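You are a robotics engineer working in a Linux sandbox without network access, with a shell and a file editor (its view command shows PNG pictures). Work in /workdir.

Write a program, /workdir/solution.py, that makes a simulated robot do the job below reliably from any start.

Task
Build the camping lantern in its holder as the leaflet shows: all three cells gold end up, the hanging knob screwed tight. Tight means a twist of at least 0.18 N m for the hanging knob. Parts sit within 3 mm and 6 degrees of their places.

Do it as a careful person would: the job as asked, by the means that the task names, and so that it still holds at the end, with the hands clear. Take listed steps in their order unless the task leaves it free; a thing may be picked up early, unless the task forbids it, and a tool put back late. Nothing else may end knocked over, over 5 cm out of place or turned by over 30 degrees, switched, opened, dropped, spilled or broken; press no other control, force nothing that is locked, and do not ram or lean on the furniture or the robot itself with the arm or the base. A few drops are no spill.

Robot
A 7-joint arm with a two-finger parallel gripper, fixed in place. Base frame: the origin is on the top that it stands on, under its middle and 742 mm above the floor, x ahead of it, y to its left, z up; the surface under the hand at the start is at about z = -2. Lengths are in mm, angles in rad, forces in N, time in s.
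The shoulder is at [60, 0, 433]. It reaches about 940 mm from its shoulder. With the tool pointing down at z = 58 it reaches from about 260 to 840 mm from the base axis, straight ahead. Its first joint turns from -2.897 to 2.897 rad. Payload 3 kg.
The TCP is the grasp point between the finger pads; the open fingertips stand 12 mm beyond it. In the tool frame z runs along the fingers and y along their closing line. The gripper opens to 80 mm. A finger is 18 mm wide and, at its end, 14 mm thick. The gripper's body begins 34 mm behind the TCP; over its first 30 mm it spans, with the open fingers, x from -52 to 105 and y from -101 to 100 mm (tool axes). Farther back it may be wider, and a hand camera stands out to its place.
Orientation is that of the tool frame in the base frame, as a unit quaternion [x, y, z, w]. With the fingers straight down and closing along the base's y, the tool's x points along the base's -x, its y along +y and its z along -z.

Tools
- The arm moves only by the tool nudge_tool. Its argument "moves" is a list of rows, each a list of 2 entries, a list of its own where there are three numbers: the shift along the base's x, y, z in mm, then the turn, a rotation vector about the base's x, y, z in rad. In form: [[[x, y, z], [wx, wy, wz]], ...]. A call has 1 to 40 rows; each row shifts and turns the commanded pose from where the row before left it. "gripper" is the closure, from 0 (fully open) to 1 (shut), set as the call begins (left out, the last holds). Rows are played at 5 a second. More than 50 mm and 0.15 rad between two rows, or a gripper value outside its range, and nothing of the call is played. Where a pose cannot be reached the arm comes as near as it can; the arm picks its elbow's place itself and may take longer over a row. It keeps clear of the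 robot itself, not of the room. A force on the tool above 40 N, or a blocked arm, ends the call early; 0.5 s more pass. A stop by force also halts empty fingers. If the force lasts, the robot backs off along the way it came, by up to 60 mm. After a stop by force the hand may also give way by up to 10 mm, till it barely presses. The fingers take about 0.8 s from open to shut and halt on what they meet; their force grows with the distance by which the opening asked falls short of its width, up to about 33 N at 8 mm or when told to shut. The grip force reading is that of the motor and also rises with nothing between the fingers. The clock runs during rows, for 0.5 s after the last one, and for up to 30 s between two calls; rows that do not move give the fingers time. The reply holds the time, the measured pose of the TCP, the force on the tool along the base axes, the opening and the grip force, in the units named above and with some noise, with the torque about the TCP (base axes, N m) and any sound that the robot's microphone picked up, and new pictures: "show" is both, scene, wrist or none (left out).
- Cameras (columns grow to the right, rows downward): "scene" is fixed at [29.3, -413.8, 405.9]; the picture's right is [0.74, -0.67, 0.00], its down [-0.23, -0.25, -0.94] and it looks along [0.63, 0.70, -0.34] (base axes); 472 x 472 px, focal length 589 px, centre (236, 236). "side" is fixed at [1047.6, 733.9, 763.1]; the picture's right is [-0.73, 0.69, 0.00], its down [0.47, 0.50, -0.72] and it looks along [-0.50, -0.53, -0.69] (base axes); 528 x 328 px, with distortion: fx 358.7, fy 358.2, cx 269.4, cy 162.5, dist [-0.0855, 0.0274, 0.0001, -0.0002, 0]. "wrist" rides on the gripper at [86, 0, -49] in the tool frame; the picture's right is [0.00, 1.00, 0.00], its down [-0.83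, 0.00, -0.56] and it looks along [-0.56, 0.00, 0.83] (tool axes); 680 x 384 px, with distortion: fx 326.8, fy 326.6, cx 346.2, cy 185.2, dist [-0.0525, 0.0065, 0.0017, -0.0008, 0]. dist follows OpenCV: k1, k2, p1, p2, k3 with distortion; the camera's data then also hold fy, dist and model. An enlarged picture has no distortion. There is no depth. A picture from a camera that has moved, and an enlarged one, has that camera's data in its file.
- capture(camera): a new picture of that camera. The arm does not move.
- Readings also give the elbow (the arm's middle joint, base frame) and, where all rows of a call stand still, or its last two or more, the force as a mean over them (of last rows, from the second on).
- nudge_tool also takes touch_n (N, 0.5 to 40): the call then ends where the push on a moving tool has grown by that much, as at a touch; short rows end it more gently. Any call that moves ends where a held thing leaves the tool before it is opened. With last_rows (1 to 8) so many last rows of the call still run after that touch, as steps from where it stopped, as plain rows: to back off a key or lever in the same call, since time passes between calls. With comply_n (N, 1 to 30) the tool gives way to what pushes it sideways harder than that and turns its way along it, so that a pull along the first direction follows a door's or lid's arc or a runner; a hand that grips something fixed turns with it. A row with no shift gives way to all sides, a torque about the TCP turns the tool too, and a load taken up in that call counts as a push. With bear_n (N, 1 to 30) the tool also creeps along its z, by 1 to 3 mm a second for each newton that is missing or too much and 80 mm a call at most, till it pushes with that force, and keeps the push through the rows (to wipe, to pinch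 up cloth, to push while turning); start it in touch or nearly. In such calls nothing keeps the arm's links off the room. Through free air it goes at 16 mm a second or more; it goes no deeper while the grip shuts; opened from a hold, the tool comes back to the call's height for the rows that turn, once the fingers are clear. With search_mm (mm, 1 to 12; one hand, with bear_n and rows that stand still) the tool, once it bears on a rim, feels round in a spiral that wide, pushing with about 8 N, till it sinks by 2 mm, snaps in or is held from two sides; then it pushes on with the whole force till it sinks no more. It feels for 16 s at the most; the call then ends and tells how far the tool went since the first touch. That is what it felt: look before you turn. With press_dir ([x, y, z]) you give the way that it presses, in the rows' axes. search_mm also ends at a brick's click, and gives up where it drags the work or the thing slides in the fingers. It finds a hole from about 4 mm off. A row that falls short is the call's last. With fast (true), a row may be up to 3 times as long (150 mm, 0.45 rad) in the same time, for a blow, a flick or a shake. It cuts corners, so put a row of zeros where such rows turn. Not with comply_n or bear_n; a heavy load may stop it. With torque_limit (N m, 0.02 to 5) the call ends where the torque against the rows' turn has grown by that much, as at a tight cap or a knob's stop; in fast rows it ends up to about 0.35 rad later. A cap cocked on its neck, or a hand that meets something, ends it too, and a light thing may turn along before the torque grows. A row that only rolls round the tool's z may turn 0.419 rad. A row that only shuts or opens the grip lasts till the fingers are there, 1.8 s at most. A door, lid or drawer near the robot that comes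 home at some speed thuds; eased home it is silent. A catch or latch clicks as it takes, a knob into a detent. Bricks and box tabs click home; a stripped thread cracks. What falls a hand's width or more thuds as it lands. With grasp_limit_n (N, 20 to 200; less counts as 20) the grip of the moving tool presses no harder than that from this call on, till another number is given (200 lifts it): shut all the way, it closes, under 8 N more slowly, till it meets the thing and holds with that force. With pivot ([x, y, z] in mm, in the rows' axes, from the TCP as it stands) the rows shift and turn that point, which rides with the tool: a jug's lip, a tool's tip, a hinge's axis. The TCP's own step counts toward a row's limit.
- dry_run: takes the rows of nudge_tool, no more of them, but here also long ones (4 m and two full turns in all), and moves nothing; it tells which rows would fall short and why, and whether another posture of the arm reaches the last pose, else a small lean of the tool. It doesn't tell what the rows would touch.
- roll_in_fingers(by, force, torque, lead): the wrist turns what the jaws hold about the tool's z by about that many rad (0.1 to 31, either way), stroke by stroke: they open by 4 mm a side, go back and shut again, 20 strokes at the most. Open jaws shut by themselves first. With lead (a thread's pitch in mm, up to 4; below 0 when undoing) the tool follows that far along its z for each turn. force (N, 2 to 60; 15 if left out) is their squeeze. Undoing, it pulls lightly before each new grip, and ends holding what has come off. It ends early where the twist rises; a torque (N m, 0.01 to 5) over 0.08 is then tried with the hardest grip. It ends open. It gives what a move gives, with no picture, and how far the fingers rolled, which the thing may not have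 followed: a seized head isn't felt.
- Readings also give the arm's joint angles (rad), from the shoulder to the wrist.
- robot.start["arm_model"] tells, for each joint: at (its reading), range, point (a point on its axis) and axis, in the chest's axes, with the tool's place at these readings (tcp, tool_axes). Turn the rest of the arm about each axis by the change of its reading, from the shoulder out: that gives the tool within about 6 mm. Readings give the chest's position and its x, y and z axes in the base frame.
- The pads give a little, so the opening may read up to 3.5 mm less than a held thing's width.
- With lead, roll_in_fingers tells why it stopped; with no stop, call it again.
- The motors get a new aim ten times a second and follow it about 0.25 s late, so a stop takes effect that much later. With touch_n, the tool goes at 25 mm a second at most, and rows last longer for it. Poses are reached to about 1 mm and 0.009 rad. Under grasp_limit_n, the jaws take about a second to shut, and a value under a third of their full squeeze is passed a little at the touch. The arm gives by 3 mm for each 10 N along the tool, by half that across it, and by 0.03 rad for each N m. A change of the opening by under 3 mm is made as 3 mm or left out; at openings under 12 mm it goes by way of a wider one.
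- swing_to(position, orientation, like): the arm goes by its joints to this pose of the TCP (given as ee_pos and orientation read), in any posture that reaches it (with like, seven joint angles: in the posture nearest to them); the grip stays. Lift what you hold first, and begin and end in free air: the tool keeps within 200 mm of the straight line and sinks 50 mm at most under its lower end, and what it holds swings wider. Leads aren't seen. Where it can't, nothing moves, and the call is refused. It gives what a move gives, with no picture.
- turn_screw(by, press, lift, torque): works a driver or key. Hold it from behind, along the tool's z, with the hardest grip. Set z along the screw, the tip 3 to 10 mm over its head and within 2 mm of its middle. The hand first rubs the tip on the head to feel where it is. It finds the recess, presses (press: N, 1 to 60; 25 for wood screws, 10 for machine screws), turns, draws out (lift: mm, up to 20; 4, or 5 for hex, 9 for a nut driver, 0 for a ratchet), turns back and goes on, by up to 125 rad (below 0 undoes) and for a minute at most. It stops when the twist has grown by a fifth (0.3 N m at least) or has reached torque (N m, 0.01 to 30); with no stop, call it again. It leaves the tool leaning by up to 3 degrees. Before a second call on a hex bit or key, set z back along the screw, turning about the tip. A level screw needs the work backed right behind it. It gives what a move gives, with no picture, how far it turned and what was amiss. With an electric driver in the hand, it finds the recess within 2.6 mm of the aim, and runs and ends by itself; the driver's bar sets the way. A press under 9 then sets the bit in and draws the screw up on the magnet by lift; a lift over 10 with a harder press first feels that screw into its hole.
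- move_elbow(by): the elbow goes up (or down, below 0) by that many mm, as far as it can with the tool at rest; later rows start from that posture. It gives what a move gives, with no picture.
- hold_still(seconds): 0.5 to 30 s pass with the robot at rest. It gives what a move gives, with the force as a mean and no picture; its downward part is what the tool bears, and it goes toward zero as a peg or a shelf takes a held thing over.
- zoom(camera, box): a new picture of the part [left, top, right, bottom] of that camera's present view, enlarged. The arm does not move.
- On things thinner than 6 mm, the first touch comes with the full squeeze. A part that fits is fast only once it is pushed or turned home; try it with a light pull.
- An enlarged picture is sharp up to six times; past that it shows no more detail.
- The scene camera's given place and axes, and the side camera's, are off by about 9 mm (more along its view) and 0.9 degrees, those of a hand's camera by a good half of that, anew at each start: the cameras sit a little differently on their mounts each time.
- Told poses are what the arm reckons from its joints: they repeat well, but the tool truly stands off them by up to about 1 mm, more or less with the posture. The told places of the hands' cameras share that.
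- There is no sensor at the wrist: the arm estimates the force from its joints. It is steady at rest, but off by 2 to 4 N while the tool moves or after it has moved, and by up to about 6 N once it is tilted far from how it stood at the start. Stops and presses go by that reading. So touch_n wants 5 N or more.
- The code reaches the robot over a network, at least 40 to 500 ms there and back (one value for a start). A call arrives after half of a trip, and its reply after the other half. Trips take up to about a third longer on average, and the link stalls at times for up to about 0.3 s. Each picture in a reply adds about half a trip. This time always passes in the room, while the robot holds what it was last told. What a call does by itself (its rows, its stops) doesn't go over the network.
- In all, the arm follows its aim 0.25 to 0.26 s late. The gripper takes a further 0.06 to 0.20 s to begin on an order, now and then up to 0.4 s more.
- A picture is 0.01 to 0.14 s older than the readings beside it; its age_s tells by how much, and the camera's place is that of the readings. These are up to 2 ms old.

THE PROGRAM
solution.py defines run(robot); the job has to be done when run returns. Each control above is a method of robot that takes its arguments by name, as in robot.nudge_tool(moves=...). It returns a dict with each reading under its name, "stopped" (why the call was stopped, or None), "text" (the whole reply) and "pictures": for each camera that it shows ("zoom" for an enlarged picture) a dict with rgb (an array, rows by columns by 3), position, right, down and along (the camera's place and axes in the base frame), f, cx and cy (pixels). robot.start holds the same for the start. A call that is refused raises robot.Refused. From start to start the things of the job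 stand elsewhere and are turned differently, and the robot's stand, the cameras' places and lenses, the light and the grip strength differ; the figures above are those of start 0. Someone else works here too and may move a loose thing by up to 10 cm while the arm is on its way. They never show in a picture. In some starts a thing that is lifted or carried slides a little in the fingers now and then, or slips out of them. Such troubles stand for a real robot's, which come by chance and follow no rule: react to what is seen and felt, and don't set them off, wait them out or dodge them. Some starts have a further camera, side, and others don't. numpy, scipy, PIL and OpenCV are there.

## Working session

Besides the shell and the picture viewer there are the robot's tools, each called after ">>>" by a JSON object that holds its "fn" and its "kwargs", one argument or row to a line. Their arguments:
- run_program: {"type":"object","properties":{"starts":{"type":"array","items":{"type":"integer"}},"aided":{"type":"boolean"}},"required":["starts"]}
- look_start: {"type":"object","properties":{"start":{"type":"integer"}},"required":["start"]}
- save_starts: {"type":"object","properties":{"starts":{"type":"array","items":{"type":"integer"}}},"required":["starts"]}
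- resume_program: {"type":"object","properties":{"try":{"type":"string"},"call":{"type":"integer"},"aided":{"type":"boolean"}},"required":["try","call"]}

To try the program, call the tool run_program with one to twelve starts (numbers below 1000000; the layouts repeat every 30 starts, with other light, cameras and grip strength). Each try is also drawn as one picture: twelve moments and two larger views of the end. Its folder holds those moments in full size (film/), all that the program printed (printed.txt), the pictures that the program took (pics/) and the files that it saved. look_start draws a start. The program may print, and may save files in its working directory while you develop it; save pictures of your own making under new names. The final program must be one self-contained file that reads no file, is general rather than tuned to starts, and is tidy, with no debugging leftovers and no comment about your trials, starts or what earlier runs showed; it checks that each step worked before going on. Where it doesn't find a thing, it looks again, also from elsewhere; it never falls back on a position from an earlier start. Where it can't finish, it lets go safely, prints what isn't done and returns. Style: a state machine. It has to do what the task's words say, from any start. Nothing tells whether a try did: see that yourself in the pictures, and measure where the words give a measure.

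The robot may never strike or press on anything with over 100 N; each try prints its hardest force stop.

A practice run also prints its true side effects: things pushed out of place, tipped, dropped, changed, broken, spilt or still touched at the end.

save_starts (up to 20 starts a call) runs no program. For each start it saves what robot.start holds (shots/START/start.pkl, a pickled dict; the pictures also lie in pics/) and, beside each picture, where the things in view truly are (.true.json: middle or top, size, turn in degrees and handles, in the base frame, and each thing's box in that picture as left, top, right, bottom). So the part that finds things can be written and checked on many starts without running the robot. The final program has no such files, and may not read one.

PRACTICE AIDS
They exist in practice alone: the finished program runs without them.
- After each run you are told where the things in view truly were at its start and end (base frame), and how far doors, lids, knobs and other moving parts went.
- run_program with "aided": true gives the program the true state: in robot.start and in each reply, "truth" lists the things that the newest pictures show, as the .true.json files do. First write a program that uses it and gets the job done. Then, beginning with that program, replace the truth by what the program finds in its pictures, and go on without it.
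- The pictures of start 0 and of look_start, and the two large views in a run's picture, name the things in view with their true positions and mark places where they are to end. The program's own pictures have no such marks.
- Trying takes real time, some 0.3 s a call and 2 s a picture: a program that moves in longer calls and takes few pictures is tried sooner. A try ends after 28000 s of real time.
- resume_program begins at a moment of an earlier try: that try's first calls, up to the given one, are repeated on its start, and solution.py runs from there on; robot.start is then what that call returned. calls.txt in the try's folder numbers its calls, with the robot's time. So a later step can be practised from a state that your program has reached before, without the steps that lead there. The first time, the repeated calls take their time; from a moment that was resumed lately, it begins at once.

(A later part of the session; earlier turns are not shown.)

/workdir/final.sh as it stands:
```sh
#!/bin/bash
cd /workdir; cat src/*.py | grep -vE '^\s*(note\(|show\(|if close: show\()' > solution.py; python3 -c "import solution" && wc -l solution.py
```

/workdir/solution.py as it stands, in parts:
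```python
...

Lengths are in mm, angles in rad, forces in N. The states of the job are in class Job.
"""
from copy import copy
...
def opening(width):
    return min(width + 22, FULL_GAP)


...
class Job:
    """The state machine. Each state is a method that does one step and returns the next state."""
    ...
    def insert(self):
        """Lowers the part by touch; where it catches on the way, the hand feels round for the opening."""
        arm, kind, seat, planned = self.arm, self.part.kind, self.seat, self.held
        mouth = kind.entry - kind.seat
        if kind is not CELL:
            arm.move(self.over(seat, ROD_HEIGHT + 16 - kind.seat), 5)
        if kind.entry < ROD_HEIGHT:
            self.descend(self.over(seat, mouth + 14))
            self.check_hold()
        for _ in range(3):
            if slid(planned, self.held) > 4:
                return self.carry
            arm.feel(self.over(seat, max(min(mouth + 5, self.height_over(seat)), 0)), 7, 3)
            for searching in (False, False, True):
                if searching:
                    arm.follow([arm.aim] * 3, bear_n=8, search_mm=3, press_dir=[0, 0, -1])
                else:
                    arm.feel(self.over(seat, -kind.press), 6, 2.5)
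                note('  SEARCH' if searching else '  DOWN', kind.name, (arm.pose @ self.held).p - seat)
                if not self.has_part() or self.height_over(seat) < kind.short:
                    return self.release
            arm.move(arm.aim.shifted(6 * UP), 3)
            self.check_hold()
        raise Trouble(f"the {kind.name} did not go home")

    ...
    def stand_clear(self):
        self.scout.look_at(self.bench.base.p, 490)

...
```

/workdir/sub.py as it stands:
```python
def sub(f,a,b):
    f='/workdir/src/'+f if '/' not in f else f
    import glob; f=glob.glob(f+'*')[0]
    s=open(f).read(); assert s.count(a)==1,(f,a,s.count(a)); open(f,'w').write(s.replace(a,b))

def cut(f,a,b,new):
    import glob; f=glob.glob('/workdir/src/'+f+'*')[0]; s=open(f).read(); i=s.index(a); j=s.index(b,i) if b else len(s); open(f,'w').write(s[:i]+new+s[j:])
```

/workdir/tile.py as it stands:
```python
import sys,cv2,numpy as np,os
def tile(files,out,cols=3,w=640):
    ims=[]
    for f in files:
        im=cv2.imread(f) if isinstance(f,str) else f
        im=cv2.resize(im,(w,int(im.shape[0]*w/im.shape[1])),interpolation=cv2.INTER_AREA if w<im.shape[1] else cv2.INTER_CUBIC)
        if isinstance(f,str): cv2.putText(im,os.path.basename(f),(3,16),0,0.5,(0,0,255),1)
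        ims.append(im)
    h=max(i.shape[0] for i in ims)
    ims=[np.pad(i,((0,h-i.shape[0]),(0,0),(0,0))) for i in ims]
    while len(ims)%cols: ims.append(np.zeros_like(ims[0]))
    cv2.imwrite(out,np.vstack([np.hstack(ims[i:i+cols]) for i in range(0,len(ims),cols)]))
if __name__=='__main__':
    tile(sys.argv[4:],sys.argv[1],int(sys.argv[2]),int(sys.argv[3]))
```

>>> {"fn": "run_program", "kwargs": {
  "starts": [96,97,98,99,100,101,102,103,104,105,106,107]
}}

```text
start 96: the program ran to its end; ended at 734 s after 366 calls; force stops 0; side effects: none; picture: runs/037_start96/film.png
truly, at the start (base frame, mm): large cell middle [601.0, 166.0, 20.0], turned -54.0 degrees; large cell middle [250.0, -1.0, 20.0], turned 79.0 degrees; large cell middle [369.0, 245.0, 20.0], turned 131.0 degrees; lamp deck middle [546.0, 69.0, 40.0], turned 7.0 degrees; diffuser tube middle [397.0, 334.0, 29.0], turned 7.0 degrees; lantern globe middle [630.0, 363.0, 30.0], turned -48.0 degrees; lantern hood middle [681.0, 481.0, 5.0], turned 53.0 degrees; hanging knob middle [537.0, 425.0, 12.0], turned 136.0 degrees
truly, at the end (base frame, mm): large cell middle [464.0, 284.0, 40.0], turned 76.0 degrees; large cell middle [487.0, 312.0, 40.0], turned 122.0 degrees; large cell middle [500.0, 277.0, 40.0], turned 165.0 degrees; lamp deck middle [484.0, 290.0, 94.0], turned 36.0 degrees; diffuser tube middle [484.0, 290.0, 105.0], turned -10.0 degrees; lantern globe middle [484.0, 291.0, 106.0], turned -49.0 degrees; lantern hood middle [484.0, 291.0, 151.0], turned 81.0 degrees; hanging knob middle [484.0, 291.0, 178.0], turned 133.0 degrees; lantern base middle [484.0, 291.0, 89.0], turned 49.0 degrees
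grip: the way up ended early (stopped in row 5: the held thing left the tool; the commanded pose is now the measured one)
The lantern is built.

start 97: the program ran to its end; ended at 671 s after 340 calls; force stops 0; side effects: none; picture: runs/037_start97/film.png
truly, at the start (base frame, mm): large cell middle [291.0, 423.0, 20.0], turned 90.0 degrees; large cell middle [-11.0, 305.0, 20.0], turned -92.0 degrees; large cell middle [69.0, 435.0, 20.0], turned 107.0 degrees; lamp deck middle [-108.0, 414.0, 40.0], turned -82.0 degrees; diffuser tube middle [376.0, 629.0, 28.0], turned -158.0 degrees; lantern globe middle [281.0, 619.0, 30.0], turned -162.0 degrees; lantern hood middle [163.0, 667.0, 5.0], turned -170.0 degrees; hanging knob middle [376.0, 539.0, 12.0], turned -164.0 degrees; lantern base middle [198.0, 515.0, 88.0], turned 41.0 degrees
truly, at the end (base frame, mm): large cell middle [177.0, 510.0, 40.0], turned -126.0 degrees; large cell middle [212.0, 499.0, 40.0], turned 163.0 degrees; large cell middle [204.0, 535.0, 40.0], turned 64.0 degrees; lamp deck middle [198.0, 515.0, 94.0], turned -152.0 degrees; diffuser tube middle [197.0, 515.0, 104.0], turned -146.0 degrees; lantern globe middle [198.0, 516.0, 105.0], turned -161.0 degrees; lantern hood middle [199.0, 515.0, 150.0], turned -168.0 degrees; hanging knob middle [198.0, 515.0, 177.0], turned 178.0 degrees; lantern base middle [198.0, 515.0, 88.0], turned 42.0 degrees
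The lantern is built.

start 98: the program ran to its end; ended at 800 s after 427 calls; force stops 0; side effects: none; picture: runs/037_start98/film.png
truly, at the start (base frame, mm): large cell middle [251.0, 625.0, 19.0], turned 18.0 degrees; large cell middle [512.0, 550.0, 19.0], turned 131.0 degrees; large cell middle [470.0, 403.0, 19.0], turned -174.0 degrees; lamp deck middle [305.0, 742.0, 39.0], turned 150.0 degrees; diffuser tube middle [195.0, 611.0, 27.0], turned -144.0 degrees; lantern globe middle [354.0, 318.0, 29.0], turned -154.0 degrees; lantern hood middle [209.0, 372.0, 4.0], turned -66.0 degrees; hanging knob middle [173.0, 538.0, 11.0], turned -70.0 degrees; lantern leaflet middle [614.0, 280.0, 126.0], turned -152.0 degrees
truly, at the end (base frame, mm): large cell middle [349.0, 466.0, 39.0], turned 42.0 degrees; large cell middle [321.0, 443.0, 39.0], turned 56.0 degrees; large cell middle [315.0, 479.0, 39.0], turned -134.0 degrees; lamp deck middle [328.0, 462.0, 93.0], turned 136.0 degrees; diffuser tube middle [327.0, 461.0, 103.0], turned 62.0 degrees; lantern globe middle [328.0, 461.0, 105.0], turned -138.0 degrees; lantern hood middle [328.0, 462.0, 150.0], turned -95.0 degrees; hanging knob middle [328.0, 463.0, 177.0], turned -117.0 degrees; lantern base middle [328.0, 463.0, 87.0], turned -141.0 degrees
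carry: a swing ended early (the held thing left the tool; the commanded pose is now the measured one)
grip: the way up ended early (stopped in row 4: the held thing left the tool; the commanded pose is now the measured one)
The lantern is built.

start 99: the program ran to its end; ended at 933 s after 474 calls; force stops 0; side effects: none; picture: runs/037_start99/film.png
truly, at the start (base frame, mm): large cell middle [80.0, 612.0, 15.0], turned 117.0 degrees; large cell middle [134.0, 807.0, 15.0], turned -54.0 degrees; large cell middle [124.0, 655.0, 15.0], turned 108.0 degrees; lamp deck middle [193.0, 727.0, 35.0], turned 12.0 degrees; diffuser tube middle [326.0, 446.0, 24.0], turned -133.0 degrees; lantern globe middle [115.0, 351.0, 25.0], turned -163.0 degrees; lantern hood middle [243.0, 321.0, 0.0], turned 74.0 degrees; hanging knob middle [49.0, 555.0, 7.0], turned 163.0 degrees; lantern leaflet middle [514.0, 531.0, 123.0], turned -85.0 degrees
truly, at the end (base frame, mm): large cell middle [204.0, 519.0, 35.0], turned 139.0 degrees; large cell middle [171.0, 533.0, 35.0], turned -110.0 degrees; large cell middle [200.0, 554.0, 35.0], turned 87.0 degrees; lamp deck middle [191.0, 536.0, 89.0], turned 12.0 degrees; diffuser tube middle [191.0, 536.0, 100.0], turned -115.0 degrees; lantern globe middle [191.0, 536.0, 101.0], turned -163.0 degrees; lantern hood middle [191.0, 535.0, 146.0], turned 90.0 degrees; hanging knob middle [192.0, 535.0, 173.0], turned 118.0 degrees; lantern base middle [192.0, 535.0, 84.0], turned -84.0 degrees; lantern leaflet middle [514.0, 531.0, 123.0], turned -85.0 degrees
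grip: the cell is no longer where it was
grip: the way up ended early (stopped in row 6: the held thing left the tool; the commanded pose is now the measured one)
grip: the way up ended early (stopped in row 6: the held thing left the tool; the commanded pose is now the measured one)
The lantern is built.

start 100: the program ran to its end; ended at 742 s after 383 calls; force stops 0; side effects: none; picture: runs/037_start100/film.png
truly, at the start (base frame, mm): large cell middle [560.0, 193.0, 17.0], turned -12.0 degrees; large cell middle [155.0, 192.0, 17.0], turned 41.0 degrees; large cell middle [491.0, 394.0, 17.0], turned -29.0 degrees; lamp deck middle [269.0, 191.0, 37.0], turned 153.0 degrees; diffuser tube middle [691.0, 126.0, 25.0], turned -89.0 degrees; lantern globe middle [477.0, 151.0, 27.0], turned 132.0 degrees; lantern hood middle [593.0, 514.0, 2.0], turned -44.0 degrees; hanging knob middle [721.0, 322.0, 9.0], turned -177.0 degrees; lantern base middle [466.0, 276.0, 85.0], turned 41.0 degrees
truly, at the end (base frame, mm): large cell middle [480.0, 260.0, 37.0], turned -20.0 degrees; large cell middle [473.0, 295.0, 37.0], turned 113.0 degrees; large cell middle [445.0, 272.0, 37.0], turned 137.0 degrees; lamp deck middle [467.0, 276.0, 91.0], turned -41.0 degrees; diffuser tube middle [466.0, 275.0, 101.0], turned -74.0 degrees; lantern globe middle [467.0, 276.0, 102.0], turned 148.0 degrees; lantern hood middle [465.0, 276.0, 147.0], turned -57.0 degrees; hanging knob middle [466.0, 276.0, 174.0], turned 149.0 degrees; lantern base middle [466.0, 276.0, 85.0], turned 42.0 degrees
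grip: the cell is no longer where it was
The lantern is built.

start 101: the program ran to its end; ended at 677 s after 330 calls; force stops 0; side effects: none; picture: runs/037_start101/film.png
truly, at the start (base frame, mm): large cell middle [578.0, 273.0, 20.0], turned 98.0 degrees; large cell middle [285.0, 193.0, 20.0], turned 10.0 degrees; large cell middle [246.0, 346.0, 20.0], turned 111.0 degrees; lamp deck middle [150.0, 397.0, 41.0], turned -90.0 degrees; diffuser tube middle [308.0, 310.0, 29.0], turned 94.0 degrees; lantern globe middle [575.0, 86.0, 30.0], turned -43.0 degrees; lantern hood middle [773.0, 319.0, 5.0], turned 159.0 degrees; hanging knob middle [490.0, 404.0, 12.0], turned 164.0 degrees; lantern base middle [447.0, 272.0, 89.0], turned 1.0 degrees
truly, at the end (base frame, mm): large cell middle [429.0, 283.0, 40.0], turned -121.0 degrees; large cell middle [447.0, 251.0, 40.0], turned -28.0 degrees; large cell middle [466.0, 283.0, 40.0], turned 80.0 degrees; lamp deck middle [448.0, 272.0, 95.0], turned -137.0 degrees; diffuser tube middle [447.0, 272.0, 105.0], turned 78.0 degrees; lantern globe middle [448.0, 272.0, 106.0], turned -13.0 degrees; lantern hood middle [447.0, 272.0, 151.0], turned -172.0 degrees; hanging knob middle [447.0, 272.0, 178.0], turned 128.0 degrees; lantern base middle [447.0, 272.0, 89.0], turned -1.0 degrees; lantern leaflet middle [387.0, 591.0, 128.0], turned -9.0 degrees
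The lantern is built.

start 102: the program ran to its end; ended at 783 s after 353 calls; force stops 0; side effects: none; picture: runs/037_start102/film.png
truly, at the start (base frame, mm): large cell middle [442.0, 27.0, 19.0], turned -162.0 degrees; large cell middle [394.0, 274.0, 19.0], turned -31.0 degrees; large cell middle [417.0, 127.0, 19.0], turned -21.0 degrees; lamp deck middle [318.0, 274.0, 39.0], turned 91.0 degrees; diffuser tube middle [811.0, -69.0, 27.0], turned 112.0 degrees; lantern globe middle [684.0, 245.0, 29.0], turned -92.0 degrees; lantern hood middle [866.0, 141.0, 4.0], turned -34.0 degrees; hanging knob middle [815.0, 20.0, 11.0], turned -29.0 degrees; lantern base middle [570.0, 130.0, 87.0], turned -4.0 degrees
truly, at the end (base frame, mm): large cell middle [553.0, 143.0, 39.0], turned 32.0 degrees; large cell middle [569.0, 109.0, 39.0], turned -83.0 degrees; large cell middle [589.0, 139.0, 39.0], turned 77.0 degrees; lamp deck middle [570.0, 130.0, 93.0], turned 58.0 degrees; diffuser tube middle [570.0, 131.0, 103.0], turned 125.0 degrees; lantern globe middle [570.0, 131.0, 104.0], turned -109.0 degrees; lantern hood middle [570.0, 130.0, 149.0], turned 81.0 degrees; hanging knob middle [570.0, 130.0, 176.0], turned -54.0 degrees; lantern base middle [570.0, 130.0, 87.0], turned -5.0 degrees; lantern leaflet middle [666.0, 422.0, 126.0], turned -7.0 degrees
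The lantern is built.

start 103: the program ran to its end; ended at 709 s after 363 calls; force stops 0; side effects: none; picture: runs/037_start103/film.png
truly, at the start (base frame, mm): large cell middle [429.0, 369.0, 21.0], turned 94.0 degrees; large cell middle [310.0, 209.0, 21.0], turned -87.0 degrees; large cell middle [299.0, 272.0, 21.0], turned -29.0 degrees; lamp deck middle [339.0, 102.0, 41.0], turned 165.0 degrees; diffuser tube middle [740.0, 155.0, 29.0], turned 146.0 degrees; lantern globe middle [581.0, 373.0, 31.0], turned 80.0 degrees; lantern hood middle [747.0, 256.0, 6.0], turned -111.0 degrees; hanging knob middle [595.0, 151.0, 13.0], turned -86.0 degrees; lantern leaflet middle [511.0, 563.0, 129.0], turned 9.0 degrees; lantern base middle [470.0, 252.0, 89.0], turned 7.0 degrees
truly, at the end (base frame, mm): large cell middle [472.0, 230.0, 41.0], turned 9.0 degrees; large cell middle [486.0, 264.0, 41.0], turned -174.0 degrees; large cell middle [450.0, 260.0, 41.0], turned 90.0 degrees; lamp deck middle [470.0, 252.0, 95.0], turned -47.0 degrees; diffuser tube middle [470.0, 251.0, 105.0], turned 175.0 degrees; lantern globe middle [470.0, 252.0, 107.0], turned 79.0 degrees; lantern hood middle [470.0, 251.0, 152.0], turned -98.0 degrees; hanging knob middle [470.0, 252.0, 179.0], turned -139.0 degrees; lantern base middle [470.0, 252.0, 89.0], turned 6.0 degrees; lantern leaflet middle [511.0, 563.0, 129.0], turned 9.0 degrees
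The lantern is built.

start 104: the program ran to its end; ended at 728 s after 348 calls; force stops 0; side effects: none; picture: runs/037_start104/film.png
truly, at the start (base frame, mm): large cell middle [415.0, 598.0, 19.0], turned 61.0 degrees; large cell middle [539.0, 685.0, 19.0], turned 164.0 degrees; large cell middle [496.0, 444.0, 19.0], turned 177.0 degrees; lamp deck middle [590.0, 574.0, 40.0], turned -3.0 degrees; diffuser tube middle [363.0, 687.0, 28.0], turned -32.0 degrees; lantern globe middle [153.0, 435.0, 29.0], turned -159.0 degrees; lantern hood middle [217.0, 296.0, 4.0], turned -23.0 degrees; hanging knob middle [62.0, 528.0, 11.0], turned 29.0 degrees; lantern base middle [338.0, 494.0, 88.0], turned -140.0 degrees; lantern leaflet middle [600.0, 277.0, 127.0], turned -148.0 degrees
truly, at the end (base frame, mm): large cell middle [332.0, 474.0, 39.0], turned 20.0 degrees; large cell middle [359.0, 498.0, 39.0], turned -110.0 degrees; large cell middle [324.0, 510.0, 39.0], turned -93.0 degrees; lamp deck middle [338.0, 493.0, 94.0], turned 1.0 degrees; diffuser tube middle [337.0, 493.0, 104.0], turned -30.0 degrees; lantern globe middle [338.0, 493.0, 105.0], turned -173.0 degrees; lantern hood middle [338.0, 493.0, 150.0], turned -18.0 degrees; hanging knob middle [338.0, 494.0, 177.0], turned -34.0 degrees; lantern base middle [338.0, 494.0, 88.0], turned -139.0 degrees
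The lantern is built.

start 105: the program ran to its end; ended at 812 s after 351 calls; force stops 0; side effects: none; picture: runs/037_start105/film.png
truly, at the start (base frame, mm): large cell middle [457.0, 568.0, 20.0], turned -19.0 degrees; large cell middle [21.0, 304.0, 20.0], turned -74.0 degrees; large cell middle [93.0, 519.0, 20.0], turned -31.0 degrees; lamp deck middle [-5.0, 425.0, 41.0], turned -61.0 degrees; diffuser tube middle [361.0, 466.0, 29.0], turned 146.0 degrees; lantern globe middle [187.0, 411.0, 30.0], turned -110.0 degrees; lantern hood middle [346.0, 715.0, 5.0], turned 42.0 degrees; hanging knob middle [363.0, 586.0, 12.0], turned -69.0 degrees; lantern leaflet middle [3.0, 752.0, 128.0], turned 55.0 degrees; lantern base middle [241.0, 558.0, 89.0], turned 49.0 degrees
truly, at the end (base frame, mm): large cell middle [221.0, 550.0, 40.0], turned -137.0 degrees; large cell middle [245.0, 578.0, 40.0], turned -131.0 degrees; large cell middle [257.0, 544.0, 40.0], turned -134.0 degrees; lamp deck middle [240.0, 558.0, 95.0], turned -91.0 degrees; diffuser tube middle [241.0, 558.0, 105.0], turned 161.0 degrees; lantern globe middle [241.0, 558.0, 106.0], turned -109.0 degrees; lantern hood middle [241.0, 558.0, 151.0], turned 42.0 degrees; hanging knob middle [241.0, 557.0, 178.0], turned -117.0 degrees; lantern base middle [241.0, 557.0, 89.0], turned 50.0 degrees; lantern leaflet middle [3.0, 752.0, 128.0], turned 55.0 degrees
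The lantern is built.

start 106: the program ran to its end; ended at 808 s after 388 calls; force stops 0; side effects: none; picture: runs/037_start106/film.png
truly, at the start (base frame, mm): large cell middle [560.0, 242.0, 24.0], turned -57.0 degrees; large cell middle [674.0, 258.0, 24.0], turned 50.0 degrees; large cell middle [651.0, 82.0, 24.0], turned 161.0 degrees; lamp deck middle [893.0, 22.0, 44.0], turned 150.0 degrees; diffuser tube middle [288.0, 149.0, 32.0], turned 155.0 degrees; lantern globe middle [533.0, -5.0, 34.0], turned -105.0 degrees; lantern hood middle [334.0, 23.0, 9.0], turned -167.0 degrees; hanging knob middle [214.0, 234.0, 16.0], turned -74.0 degrees; lantern leaflet middle [505.0, -200.0, 132.0], turned -172.0 degrees; lantern base middle [495.0, 124.0, 92.0], turned 180.0 degrees
truly, at the end (base frame, mm): large cell middle [514.0, 114.0, 44.0], turned -122.0 degrees; large cell middle [495.0, 146.0, 44.0], turned 174.0 degrees; large cell middle [477.0, 113.0, 44.0], turned 40.0 degrees; lamp deck middle [495.0, 125.0, 98.0], turned -19.0 degrees; diffuser tube middle [496.0, 125.0, 108.0], turned -44.0 degrees; lantern globe middle [496.0, 126.0, 110.0], turned -88.0 degrees; lantern hood middle [495.0, 125.0, 155.0], turned 59.0 degrees; hanging knob middle [495.0, 124.0, 182.0], turned -152.0 degrees; lantern base middle [495.0, 124.0, 92.0], turned -179.0 degrees
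grip: the way up ended early (stopped in row 6: the held thing left the tool; the commanded pose is now the measured one)
The lantern is built.

start 107: the program ran to its end; ended at 683 s after 341 calls; force stops 0; side effects: none; picture: runs/037_start107/film.png
truly, at the start (base frame, mm): large cell middle [191.0, 440.0, 20.0], turned 72.0 degrees; large cell middle [340.0, 728.0, 20.0], turned -167.0 degrees; large cell middle [191.0, 681.0, 20.0], turned -89.0 degrees; lamp deck middle [237.0, 807.0, 40.0], turned 63.0 degrees; diffuser tube middle [385.0, 562.0, 28.0], turned -50.0 degrees; lantern globe middle [285.0, 388.0, 30.0], turned 166.0 degrees; lantern hood middle [268.0, 261.0, 5.0], turned -53.0 degrees; hanging knob middle [73.0, 438.0, 12.0], turned 104.0 degrees; lantern leaflet middle [564.0, 541.0, 127.0], turned -87.0 degrees; lantern base middle [244.0, 562.0, 88.0], turned -88.0 degrees
truly, at the end (base frame, mm): large cell middle [223.0, 562.0, 40.0], turned 148.0 degrees; large cell middle [254.0, 580.0, 40.0], turned -60.0 degrees; large cell middle [254.0, 545.0, 40.0], turned 19.0 degrees; lamp deck middle [243.0, 563.0, 94.0], turned -91.0 degrees; diffuser tube middle [242.0, 562.0, 104.0], turned -37.0 degrees; lantern globe middle [242.0, 563.0, 105.0], turned 180.0 degrees; lantern hood middle [243.0, 562.0, 150.0], turned -24.0 degrees; hanging knob middle [244.0, 562.0, 177.0], turned 54.0 degrees; lantern base middle [244.0, 562.0, 88.0], turned -89.0 degrees; lantern leaflet middle [564.0, 541.0, 127.0], turned -87.0 degrees
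The lantern is built.
```

```bash
cd /workdir; grep -h -B2 "SEARCH" runs/037_*/log.txt | sed 's/{[^}]*}//; s/the tool went since the first touch//' | cut -c1-170; grep -h "DOWN cell" runs/037_*/log.txt | tr -d '[]' | awk '{printf "%s ", $NF}'; echo; grep -c "torque asked for" runs/037_*/log.txt | tr '\n' ' '; grep -il "crack" runs/03[67]_*/log.txt; F=""; for d in runs/037_*; do n=$(grep -B1 "VERIFY cell" $d/log.txt | grep " see " | tail -1 | awk '{printf "%03d",$2}'); F="$F $d/m$n.jpg"; done; python3 tile.py /tmp/o.jpg 6 220 $F
```

```text
  DOWN cell [ 0.49 -0.2  32.4 ]
   #147 nudge 3  t238 [592.7 141.3  62.4] F [-0.1  2.3  1. ] g 25.2  : [-1.3, -1.2, -31.1] | stopped in row 3: it sank and bears again, or is held from two sides
  SEARCH cell [-0.45 -1.16  1.37]
--
  DOWN cell [ 0.14 -0.21 31.34]
   #183 nudge 3  t303 [568.9 104.6  62.4] F [-0.2  2.9  0.6] g 25.2  : [0.0, -0.3, -29.6] | stopped in row 3: it sank and bears again, or is held from two sides
  SEARCH cell [-0.02 -0.57  1.56]
--
  DOWN hanging knob [0.31 0.39 9.46]
   #337 nudge 3  t599 [570.5 131.2 181.8] F [-3.7 -0.9  6.3] g 29.7  : [0.9, -1.8, -3.3]
  SEARCH hanging knob [ 1.45 -1.62  6.27]
--
  DOWN cell [-0.38 -0.03 32.68]
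   #136 nudge 3  t188 [491.7 266.2  65.2] F [ 0.6  2.8 -0.2] g 25.1  : [-0.8, -0.6, -30.6] | stopped in row 3: it sank and bears again, or is held from two sides
  SEARCH cell [-1.5  -1.24  0.88]
--
  DOWN hanging knob [-0.34 -0.18  8.44]
   #348 nudge 3  t535 [470.6 253.3 184.9] F [-3.8 -3.6  8.2] g 29.7  : [-0.7, 1.4, -1.7]
  SEARCH hanging knob [-1.05  0.89  6.65]
--
  DOWN cell [-0.45  0.19 31.41]
   #140 nudge 3  t243 [261.8 541.8  65. ] F [-1.4 -0.3  0.3] g 25.0  : [0.3, -1.8, 0.2] | stopped in row 3: it sank and bears again, or is held from two sides
  SEARCH cell [-0.29 -0.85  2.02]
--
  DOWN cell [ 0.16 -0.62 30.77]
   #178 nudge 3  t319 [245.6 580.   64.9] F [-0.5  0.5  1.1] g 25.0  : [0.4, -2.6, 0.1] | stopped in row 3: it sank and bears again, or is held from two sides
  SEARCH cell [ 0.97 -2.73  0.92]
--
  DOWN hanging knob [-0.18  0.09  8.21]
   #335 nudge 3  t627 [240.2 557.4 181.1] F [2.8 1.7 6.2] g 30.0  : [0.1, -1.2, -5.3]
  SEARCH hanging knob [ 0.02 -0.74  2.91]
--
  DOWN cell [ 0.13  0.1  32.95]
   #133 nudge 3  t192 [257.1 584.1  63.5] F [-0.4  0.1 -0.3] g 25.1  : [-0.6, -1.9, -32.2] | stopped in row 3: it sank and bears again, or is held from two sides
  SEARCH cell [ 0.02 -1.4   0.94]
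--
  DOWN cell [-0.55  0.85 31.73]
   #172 nudge 3  t258 [258.6 539.6  63.4] F [ 0.8 -0.5 -1. ] g 25.2  : [1.1, -1.8, 0.1] | stopped in row 3: it sank and bears again, or is held from two sides
  SEARCH cell [ 0.56 -0.78  2.65]
--
  DOWN hanging knob [0.17 0.17 9.56]
   #325 nudge 3  t493 [196.2 512.7 181. ] F [1.2 1.8 7.5] g 29.9  : [-0.3, -0.9, -3.6]
  SEARCH hanging knob [ 0.02 -0.33  6.17]
--
  DOWN cell [-0.17  0.02 31.9 ]
   #132 nudge 3  t180 [313.5 484.7  62.4] F [0.  0.7 0.7] g 24.8  : [0.1, -0.6, -29.3] | stopped in row 3: it sank and bears again, or is held from two sides
  SEARCH cell [-0.29 -0.2   2.  ]
--
  DOWN hanging knob [0.46 0.4  9.6 ]
   #411 nudge 3  t614 [327.3 462.8 181.3] F [0.7 4.2 6.4] g 29.7  : [-1.2, -1.2, -2.6]
  SEARCH hanging knob [-1.01 -0.88  6.71]
--
  DOWN hanging knob [0.3  0.24 8.87]
   #459 nudge 3  t753 [194.2 536.6 178.9] F [-3.2  3.7  4.7] g 30.4  : [1.6, -1.0, -2.6]
  SEARCH hanging knob [ 2.23 -0.36  5.97]
1.39 31.28 1.18 1.43 2.06 2.45 2.15 1.69 32.41 32.4 31.74 31.34 31.57 1.87 32.78 32.68 0.24 1.58 1.9 2.53 0.35 2.46 30.31 1.81 31.51 31.41 31.07 30.77 1.3 2.23 31.06 2.26 2.41 33.15 32.95 32.73 31.73 2.08 2.41 1.26 0.47 1.93 1.75 1.67 32.4 31.9 1.87 1.91 31.72 2.02 0.92 6.47 4.23 32.45 2.04 
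runs/037_start100/log.txt:1 runs/037_start101/log.txt:1 runs/037_start102/log.txt:1 runs/037_start103/log.txt:1 runs/037_start104/log.txt:1 runs/037_start105/log.txt:1 runs/037_start106/log.txt:1 runs/037_start107/log.txt:1 runs/037_start96/log.txt:1 runs/037_start97/log.txt:1 runs/037_start98/log.txt:1 runs/037_start99/log.txt:1 
```

View /tmp/o.jpg

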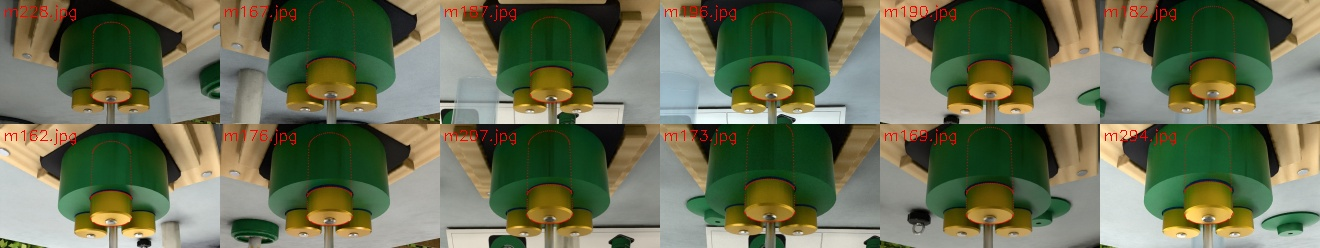

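```bash
cd /workdir; python3 - <<'EOF'
from sub import *
sub('a_','''Lengths are in mm, angles in rad, forces in N. The states of the job are in class Job.
''','''The states, in class Job: find_holder -> find_leaflet -> survey; then for each part
choose -> inspect -> grip -> carry -> insert -> release -> verify (and screw, for the knob); at last stand_clear.
set_down parks a part that is in the way or badly held, and recover follows any step that fails.

Lengths are in mm, angles in rad, forces in N.
''')
sub('i_','''"""Lowers the part by touch; where it catches on the way, the hand feels round for the opening."""''','''"""Lowers the part by touch; where it keeps catching on the way, the hand feels round for the opening."""''')
EOF
./final.sh; awk 'length>120{print FILENAME": "FNR": "length}' solution.py; grep -nE "note\(|show\(|pickle|open\(|truth|imwrite|start [0-9]|TODO" solution.py; grep -n "print(" solution.py; sed -n '/def insert/,/def release/p' solution.py; cp solution.py /tmp/final_v2.py; cp -r src /tmp/src_v7; md5sum solution.py
```

```text
1702 solution.py
1432:            print(f"{state.__name__}: {trouble}")
1514:            print(f"the hand cannot get at the place of the {kind.name}")
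1698:        print("Not done: " + ", ".join(left) if left else "The lantern is built.")
    def insert(self):
        """Lowers the part by touch; where it keeps catching on the way, the hand feels round for the opening."""
        arm, kind, seat, planned = self.arm, self.part.kind, self.seat, self.held
        mouth = kind.entry - kind.seat
        if kind is not CELL:
            arm.move(self.over(seat, ROD_HEIGHT + 16 - kind.seat), 5)
        if kind.entry < ROD_HEIGHT:
            self.descend(self.over(seat, mouth + 14))
            self.check_hold()
        for _ in range(3):
            if slid(planned, self.held) > 4:
                return self.carry
            arm.feel(self.over(seat, max(min(mouth + 5, self.height_over(seat)), 0)), 7, 3)
            for searching in (False, False, True):
                if searching:
                    arm.follow([arm.aim] * 3, bear_n=8, search_mm=3, press_dir=[0, 0, -1])
                else:
                    arm.feel(self.over(seat, -kind.press), 6, 2.5)
                if not self.has_part() or self.height_over(seat) < kind.short:
                    return self.release
            arm.move(arm.aim.shifted(6 * UP), 3)
            self.check_hold()
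        raise Trouble(f"the {kind.name} did not go home")

    def release(self):
f0f404df82da63ebc79853bf9b9889dc  solution.py
```

>>> {"fn": "run_program", "kwargs": {
  "starts": [108,109,110,111,112,113,114,115,116,117,118,119]
}}

```text
start 108: the program ran to its end; ended at 893 s after 394 calls; force stops 0; side effects: none; picture: runs/038_start108/film.png
truly, at the start (base frame, mm): large cell middle [258.0, 658.0, 19.0], turned 111.0 degrees; large cell middle [367.0, 626.0, 19.0], turned -35.0 degrees; large cell middle [368.0, 478.0, 19.0], turned -128.0 degrees; lamp deck middle [435.0, 674.0, 39.0], turned -144.0 degrees; diffuser tube middle [169.0, 597.0, 27.0], turned -11.0 degrees; lantern globe middle [16.0, 588.0, 29.0], turned 24.0 degrees; lantern hood middle [51.0, 322.0, 4.0], turned -25.0 degrees; hanging knob middle [42.0, 471.0, 11.0], turned -149.0 degrees; lantern base middle [222.0, 513.0, 87.0], turned -139.0 degrees; lantern leaflet middle [503.0, 319.0, 126.0], turned -135.0 degrees
truly, at the end (base frame, mm): large cell middle [208.0, 529.0, 39.0], turned -120.0 degrees; large cell middle [215.0, 493.0, 39.0], turned -50.0 degrees; large cell middle [243.0, 516.0, 39.0], turned -118.0 degrees; lamp deck middle [221.0, 512.0, 93.0], turned -126.0 degrees; diffuser tube middle [221.0, 513.0, 103.0], turned -4.0 degrees; lantern globe middle [222.0, 513.0, 105.0], turned -3.0 degrees; lantern hood middle [222.0, 513.0, 150.0], turned -41.0 degrees; hanging knob middle [222.0, 513.0, 177.0], turned 158.0 degrees; lantern base middle [222.0, 513.0, 87.0], turned -140.0 degrees
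grip: the way up ended early (stopped in row 7: the held thing left the tool; the commanded pose is now the measured one)
The lantern is built.

start 109: the program ran to its end; ended at 684 s after 328 calls; force stops 0; side effects: none; picture: runs/038_start109/film.png
truly, at the start (base frame, mm): large cell middle [379.0, 188.0, 24.0], turned -34.0 degrees; large cell middle [275.0, 285.0, 24.0], turned 168.0 degrees; large cell middle [246.0, 385.0, 24.0], turned 36.0 degrees; lamp deck middle [318.0, 70.0, 45.0], turned -51.0 degrees; diffuser tube middle [694.0, 357.0, 33.0], turned -19.0 degrees; lantern globe middle [476.0, 466.0, 34.0], turned -24.0 degrees; lantern hood middle [622.0, 148.0, 9.0], turned -134.0 degrees; hanging knob middle [465.0, 150.0, 16.0], turned -172.0 degrees; lantern base middle [440.0, 283.0, 93.0], turned 2.0 degrees
truly, at the end (base frame, mm): large cell middle [459.0, 294.0, 44.0], turned 42.0 degrees; large cell middle [441.0, 262.0, 44.0], turned 17.0 degrees; large cell middle [422.0, 294.0, 44.0], turned 135.0 degrees; lamp deck middle [440.0, 283.0, 99.0], turned 113.0 degrees; diffuser tube middle [440.0, 283.0, 109.0], turned -6.0 degrees; lantern globe middle [440.0, 283.0, 110.0], turned -39.0 degrees; lantern hood middle [440.0, 283.0, 155.0], turned -120.0 degrees; hanging knob middle [440.0, 283.0, 182.0], turned 154.0 degrees; lantern base middle [440.0, 283.0, 93.0], turned 1.0 degrees; lantern leaflet middle [449.0, 621.0, 132.0], turned 0.0 degrees
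The lantern is built.

start 110: the simulator could not run this start; take another

start 111: the program ran to its end; ended at 687 s after 348 calls; force stops 0; side effects: none; picture: runs/038_start111/film.png
truly, at the start (base frame, mm): large cell middle [393.0, 149.0, 17.0], turned 69.0 degrees; large cell middle [215.0, 46.0, 17.0], turned 25.0 degrees; large cell middle [376.0, 287.0, 17.0], turned 176.0 degrees; lamp deck middle [251.0, 201.0, 37.0], turned 169.0 degrees; diffuser tube middle [622.0, 263.0, 26.0], turned -2.0 degrees; lantern globe middle [738.0, 265.0, 27.0], turned 96.0 degrees; lantern hood middle [691.0, 160.0, 2.0], turned -99.0 degrees; hanging knob middle [663.0, -52.0, 9.0], turned 23.0 degrees; lantern base middle [514.0, 163.0, 86.0], turned -4.0 degrees; lantern leaflet middle [490.0, 497.0, 125.0], turned 2.0 degrees
truly, at the end (base frame, mm): large cell middle [533.0, 172.0, 37.0], turned -168.0 degrees; large cell middle [496.0, 176.0, 37.0], turned -173.0 degrees; large cell middle [512.0, 142.0, 37.0], turned 96.0 degrees; lamp deck middle [513.0, 164.0, 91.0], turned 153.0 degrees; diffuser tube middle [513.0, 164.0, 102.0], turned -3.0 degrees; lantern globe middle [513.0, 164.0, 103.0], turned 96.0 degrees; lantern hood middle [514.0, 163.0, 148.0], turned -98.0 degrees; hanging knob middle [514.0, 163.0, 175.0], turned -3.0 degrees; lantern base middle [514.0, 163.0, 86.0], turned -5.0 degrees
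The lantern is built.

start 112: the program ran to its end; ended at 890 s after 403 calls; force stops 0; side effects: none; picture: runs/038_start112/film.png
truly, at the start (base frame, mm): large cell middle [407.0, 213.0, 16.0], turned 130.0 degrees; large cell middle [304.0, 45.0, 16.0], turned 151.0 degrees; large cell middle [419.0, 512.0, 16.0], turned 137.0 degrees; lamp deck middle [58.0, 256.0, 37.0], turned -59.0 degrees; diffuser tube middle [621.0, 342.0, 25.0], turned 123.0 degrees; lantern globe middle [457.0, 452.0, 26.0], turned 102.0 degrees; lantern hood middle [567.0, 568.0, 1.0], turned 30.0 degrees; hanging knob middle [524.0, 409.0, 8.0], turned -45.0 degrees; lantern base middle [366.0, 348.0, 85.0], turned 43.0 degrees
truly, at the end (base frame, mm): large cell middle [373.0, 368.0, 36.0], turned -67.0 degrees; large cell middle [346.0, 343.0, 36.0], turned -2.0 degrees; large cell middle [381.0, 332.0, 36.0], turned 106.0 degrees; lamp deck middle [367.0, 348.0, 91.0], turned -102.0 degrees; diffuser tube middle [367.0, 347.0, 101.0], turned 135.0 degrees; lantern globe middle [366.0, 348.0, 102.0], turned 90.0 degrees; lantern hood middle [367.0, 348.0, 147.0], turned 32.0 degrees; hanging knob middle [366.0, 348.0, 174.0], turned -52.0 degrees; lantern base middle [366.0, 348.0, 85.0], turned 43.0 degrees; lantern leaflet middle [231.0, 570.0, 124.0], turned 32.0 degrees
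grip: the cell is no longer where it was
grip: the arm has no free way
grip: it found no way there; nothing moved
The lantern is built.

start 113: the program ran to its end; ended at 686 s after 333 calls; force stops 0; side effects: none; picture: runs/038_start113/film.png
truly, at the start (base frame, mm): large cell middle [299.0, 546.0, 24.0], turned -85.0 degrees; large cell middle [464.0, 376.0, 24.0], turned -49.0 degrees; large cell middle [381.0, 490.0, 24.0], turned -126.0 degrees; lamp deck middle [458.0, 708.0, 44.0], turned 136.0 degrees; diffuser tube middle [249.0, 506.0, 33.0], turned 100.0 degrees; lantern globe middle [60.0, 422.0, 34.0], turned -1.0 degrees; lantern hood middle [231.0, 293.0, 9.0], turned 42.0 degrees; hanging knob middle [143.0, 372.0, 16.0], turned -126.0 degrees; lantern base middle [306.0, 407.0, 93.0], turned -141.0 degrees; lantern leaflet middle [521.0, 204.0, 132.0], turned -132.0 degrees
truly, at the end (base frame, mm): large cell middle [299.0, 387.0, 44.0], turned 127.0 degrees; large cell middle [327.0, 410.0, 44.0], turned -128.0 degrees; large cell middle [293.0, 423.0, 44.0], turned -23.0 degrees; lamp deck middle [306.0, 406.0, 98.0], turned 137.0 degrees; diffuser tube middle [306.0, 406.0, 109.0], turned 88.0 degrees; lantern globe middle [307.0, 406.0, 110.0], turned -29.0 degrees; lantern hood middle [306.0, 406.0, 155.0], turned 45.0 degrees; hanging knob middle [306.0, 407.0, 182.0], turned -175.0 degrees; lantern base middle [306.0, 407.0, 93.0], turned -140.0 degrees; lantern leaflet middle [521.0, 204.0, 132.0], turned -132.0 degrees
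The lantern is built.

start 114: the program ran to its end; ended at 697 s after 329 calls; force stops 0; side effects: none; picture: runs/038_start114/film.png
truly, at the start (base frame, mm): large cell middle [152.0, 655.0, 21.0], turned -120.0 degrees; large cell middle [387.0, 733.0, 21.0], turned -170.0 degrees; large cell middle [330.0, 637.0, 21.0], turned -140.0 degrees; lamp deck middle [283.0, 751.0, 42.0], turned -33.0 degrees; diffuser tube middle [433.0, 611.0, 30.0], turned -77.0 degrees; lantern globe middle [189.0, 408.0, 31.0], turned 8.0 degrees; lantern hood middle [41.0, 600.0, 6.0], turned -149.0 degrees; hanging knob middle [55.0, 479.0, 13.0], turned -158.0 degrees; lantern leaflet middle [494.0, 328.0, 129.0], turned -129.0 degrees
truly, at the end (base frame, mm): large cell middle [250.0, 542.0, 41.0], turned -82.0 degrees; large cell middle [276.0, 569.0, 41.0], turned -96.0 degrees; large cell middle [240.0, 577.0, 41.0], turned 15.0 degrees; lamp deck middle [256.0, 563.0, 96.0], turned -32.0 degrees; diffuser tube middle [256.0, 564.0, 106.0], turned -63.0 degrees; lantern globe middle [256.0, 563.0, 107.0], turned 9.0 degrees; lantern hood middle [255.0, 563.0, 152.0], turned -178.0 degrees; hanging knob middle [256.0, 563.0, 179.0], turned 134.0 degrees; lantern base middle [256.0, 563.0, 90.0], turned -134.0 degrees
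The lantern is built.

start 115: the program ran to its end; ended at 699 s after 345 calls; force stops 0; side effects: none; picture: runs/038_start115/film.png
truly, at the start (base frame, mm): large cell middle [665.0, 34.0, 21.0], turned -72.0 degrees; large cell middle [320.0, 190.0, 21.0], turned 9.0 degrees; large cell middle [323.0, 84.0, 21.0], turned 125.0 degrees; lamp deck middle [542.0, 231.0, 41.0], turned -109.0 degrees; diffuser tube middle [635.0, 287.0, 30.0], turned 1.0 degrees; lantern globe middle [544.0, -81.0, 31.0], turned 166.0 degrees; lantern hood middle [798.0, 153.0, 6.0], turned -103.0 degrees; hanging knob middle [620.0, -42.0, 13.0], turned 90.0 degrees
truly, at the end (base frame, mm): large cell middle [432.0, 122.0, 41.0], turned 68.0 degrees; large cell middle [453.0, 91.0, 41.0], turned -114.0 degrees; large cell middle [469.0, 125.0, 41.0], turned -112.0 degrees; lamp deck middle [450.0, 113.0, 95.0], turned -123.0 degrees; diffuser tube middle [450.0, 113.0, 105.0], turned -13.0 degrees; lantern globe middle [450.0, 113.0, 107.0], turned -164.0 degrees; lantern hood middle [450.0, 113.0, 152.0], turned -103.0 degrees; hanging knob middle [451.0, 113.0, 179.0], turned 82.0 degrees; lantern base middle [451.0, 113.0, 90.0], turned 4.0 degrees; lantern leaflet middle [434.0, 462.0, 129.0], turned 3.0 degrees
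grip: the hanging knob is no longer where it was
The lantern is built.

start 116: the program ran to its end; ended at 682 s after 338 calls; force stops 0; side effects: none; picture: runs/038_start116/film.png
truly, at the start (base frame, mm): large cell middle [496.0, 61.0, 20.0], turned -57.0 degrees; large cell middle [413.0, 342.0, 20.0], turned 126.0 degrees; large cell middle [476.0, 318.0, 20.0], turned 1.0 degrees; lamp deck middle [187.0, 138.0, 40.0], turned -133.0 degrees; diffuser tube middle [685.0, 267.0, 28.0], turned 125.0 degrees; lantern globe middle [684.0, 346.0, 30.0], turned -143.0 degrees; lantern hood middle [663.0, 79.0, 5.0], turned 78.0 degrees; hanging knob middle [799.0, 129.0, 12.0], turned 73.0 degrees; lantern base middle [546.0, 222.0, 88.0], turned 6.0 degrees
truly, at the end (base frame, mm): large cell middle [526.0, 231.0, 40.0], turned 138.0 degrees; large cell middle [547.0, 201.0, 40.0], turned 41.0 degrees; large cell middle [562.0, 234.0, 40.0], turned -35.0 degrees; lamp deck middle [545.0, 221.0, 94.0], turned 70.0 degrees; diffuser tube middle [545.0, 222.0, 104.0], turned 121.0 degrees; lantern globe middle [545.0, 221.0, 106.0], turned -143.0 degrees; lantern hood middle [546.0, 222.0, 151.0], turned 98.0 degrees; hanging knob middle [545.0, 222.0, 178.0], turned 49.0 degrees; lantern base middle [545.0, 222.0, 88.0], turned 5.0 degrees
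The lantern is built.

start 117: the program ran to its end; ended at 898 s after 456 calls; force stops 0; side effects: none; picture: runs/038_start117/film.png
truly, at the start (base frame, mm): large cell middle [677.0, 130.0, 16.0], turned -166.0 degrees; large cell middle [828.0, 141.0, 16.0], turned 122.0 degrees; large cell middle [734.0, 183.0, 16.0], turned -166.0 degrees; lamp deck middle [676.0, 301.0, 37.0], turned -12.0 degrees; diffuser tube middle [533.0, 413.0, 25.0], turned 77.0 degrees; lantern globe middle [428.0, 75.0, 26.0], turned 108.0 degrees; lantern hood middle [269.0, 67.0, 1.0], turned -158.0 degrees; hanging knob middle [362.0, 176.0, 8.0], turned -113.0 degrees; lantern leaflet middle [613.0, -152.0, 124.0], turned 180.0 degrees; lantern base middle [571.0, 191.0, 85.0], turned -178.0 degrees
truly, at the end (base frame, mm): large cell middle [589.0, 181.0, 36.0], turned -53.0 degrees; large cell middle [553.0, 179.0, 36.0], turned 108.0 degrees; large cell middle [569.0, 211.0, 36.0], turned -35.0 degrees; lamp deck middle [571.0, 191.0, 91.0], turned -44.0 degrees; diffuser tube middle [571.0, 192.0, 101.0], turned 63.0 degrees; lantern globe middle [571.0, 190.0, 102.0], turned 124.0 degrees; lantern hood middle [570.0, 191.0, 147.0], turned -45.0 degrees; hanging knob middle [571.0, 191.0, 174.0], turned -163.0 degrees; lantern base middle [571.0, 191.0, 85.0], turned -177.0 degrees
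grip: the way up ended early (stopped in row 7: the held thing left the tool; the commanded pose is now the measured one)
set_down: the way down is not free (stopped in row 20: the held thing left the tool; the commanded pose is now the measured one)
The lantern is built.

start 118: the program ran to its end; ended at 804 s after 378 calls; force stops 0; side effects: none; picture: runs/038_start118/film.png
truly, at the start (base frame, mm): large cell middle [565.0, 514.0, 17.0], turned 33.0 degrees; large cell middle [714.0, 298.0, 17.0], turned 111.0 degrees; large cell middle [657.0, 384.0, 17.0], turned -56.0 degrees; lamp deck middle [662.0, 481.0, 37.0], turned -109.0 degrees; diffuser tube middle [358.0, 423.0, 25.0], turned 61.0 degrees; lantern globe middle [310.0, 248.0, 27.0], turned 127.0 degrees; lantern hood middle [560.0, 215.0, 2.0], turned 117.0 degrees; hanging knob middle [274.0, 474.0, 9.0], turned 150.0 degrees
truly, at the end (base frame, mm): large cell middle [537.0, 357.0, 37.0], turned -143.0 degrees; large cell middle [501.0, 354.0, 37.0], turned 51.0 degrees; large cell middle [517.0, 387.0, 37.0], turned 98.0 degrees; lamp deck middle [518.0, 366.0, 91.0], turned -98.0 degrees; diffuser tube middle [517.0, 366.0, 101.0], turned 47.0 degrees; lantern globe middle [518.0, 366.0, 103.0], turned 127.0 degrees; lantern hood middle [519.0, 366.0, 148.0], turned 133.0 degrees; hanging knob middle [519.0, 367.0, 175.0], turned 86.0 degrees; lantern base middle [519.0, 367.0, 85.0], turned -176.0 degrees
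grip: the way up ended early (stopped in row 4: the held thing left the tool; the commanded pose is now the measured one)
The lantern is built.

start 119: the program ran to its end; ended at 1216 s after 609 calls; force stops 0; side effects: none; picture: runs/038_start119/film.png
truly, at the start (base frame, mm): large cell middle [186.0, 745.0, 22.0], turned 87.0 degrees; large cell middle [78.0, 377.0, 22.0], turned -75.0 degrees; large cell middle [49.0, 557.0, 22.0], turned -77.0 degrees; lamp deck middle [-19.0, 313.0, 43.0], turned 124.0 degrees; diffuser tube middle [231.0, 430.0, 31.0], turned 7.0 degrees; lantern globe middle [58.0, 693.0, 32.0], turned 25.0 degrees; lantern hood middle [313.0, 665.0, 7.0], turned -131.0 degrees; hanging knob middle [411.0, 674.0, 14.0], turned -153.0 degrees; lantern base middle [156.0, 542.0, 91.0], turned 95.0 degrees
truly, at the end (base frame, mm): large cell middle [350.0, 491.0, 22.0], turned 9.0 degrees; large cell middle [159.0, 526.0, 64.0], turned 132.0 degrees; large cell middle [49.0, 557.0, 22.0], turned -77.0 degrees; lamp deck middle [-19.0, 313.0, 43.0], turned 124.0 degrees; diffuser tube middle [231.0, 430.0, 31.0], turned 7.0 degrees; lantern globe middle [58.0, 693.0, 32.0], turned 25.0 degrees; lantern hood middle [313.0, 665.0, 7.0], turned -131.0 degrees; hanging knob middle [411.0, 674.0, 14.0], turned -153.0 degrees; lantern base middle [156.0, 542.0, 91.0], turned 95.0 degrees
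insert: the way down is not free (stopped in row 14: the held thing left the tool; the commanded pose is now the measured one)
verify: the cell is not in its place
insert: the way down is not free (stopped in row 13: the force on the tool changed by as much as was asked; the commanded pose now lies on the row's line, as far along as the tool got)
insert: the way down is not free (stopped in row 13: the force on the tool changed by as much as was asked; the commanded pose now lies on the row's line, as far along as the tool got)
insert: the way down is not free (stopped in row 13: the force on the tool changed by as much as was asked; the commanded pose now lies on the row's line, as far along as the tool got)
insert: the way down is not free (stopped in row 12: the force on the tool changed by as much as was asked; the commanded pose now lies on the row's line, as far along as the tool got)
insert: the way down is not free (stopped in row 13: the force on the tool changed by as much as was asked; the commanded pose now lies on the row's line, as far along as the tool got)
insert: the way down is not free (stopped in row 13: the force on the tool changed by as much as was asked; the commanded pose now lies on the row's line, as far along as the tool got)
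carry: a swing ended early (the held thing left the tool; the commanded pose is now the measured one)
insert: the way down is not free (stopped in row 13: the force on the tool changed by as much as was asked; the commanded pose now lies on the row's line, as far along as the tool got)
grip: the way up ended early (stopped in row 5: the held thing left the tool; the commanded pose is now the measured one)
insert: the way down is not free (stopped in row 13: the force on the tool changed by as much as was asked; the commanded pose now lies on the row's line, as far along as the tool got)
Not done: cell, cell, cell, lamp deck, diffuser tube, globe, hood, hanging knob
```

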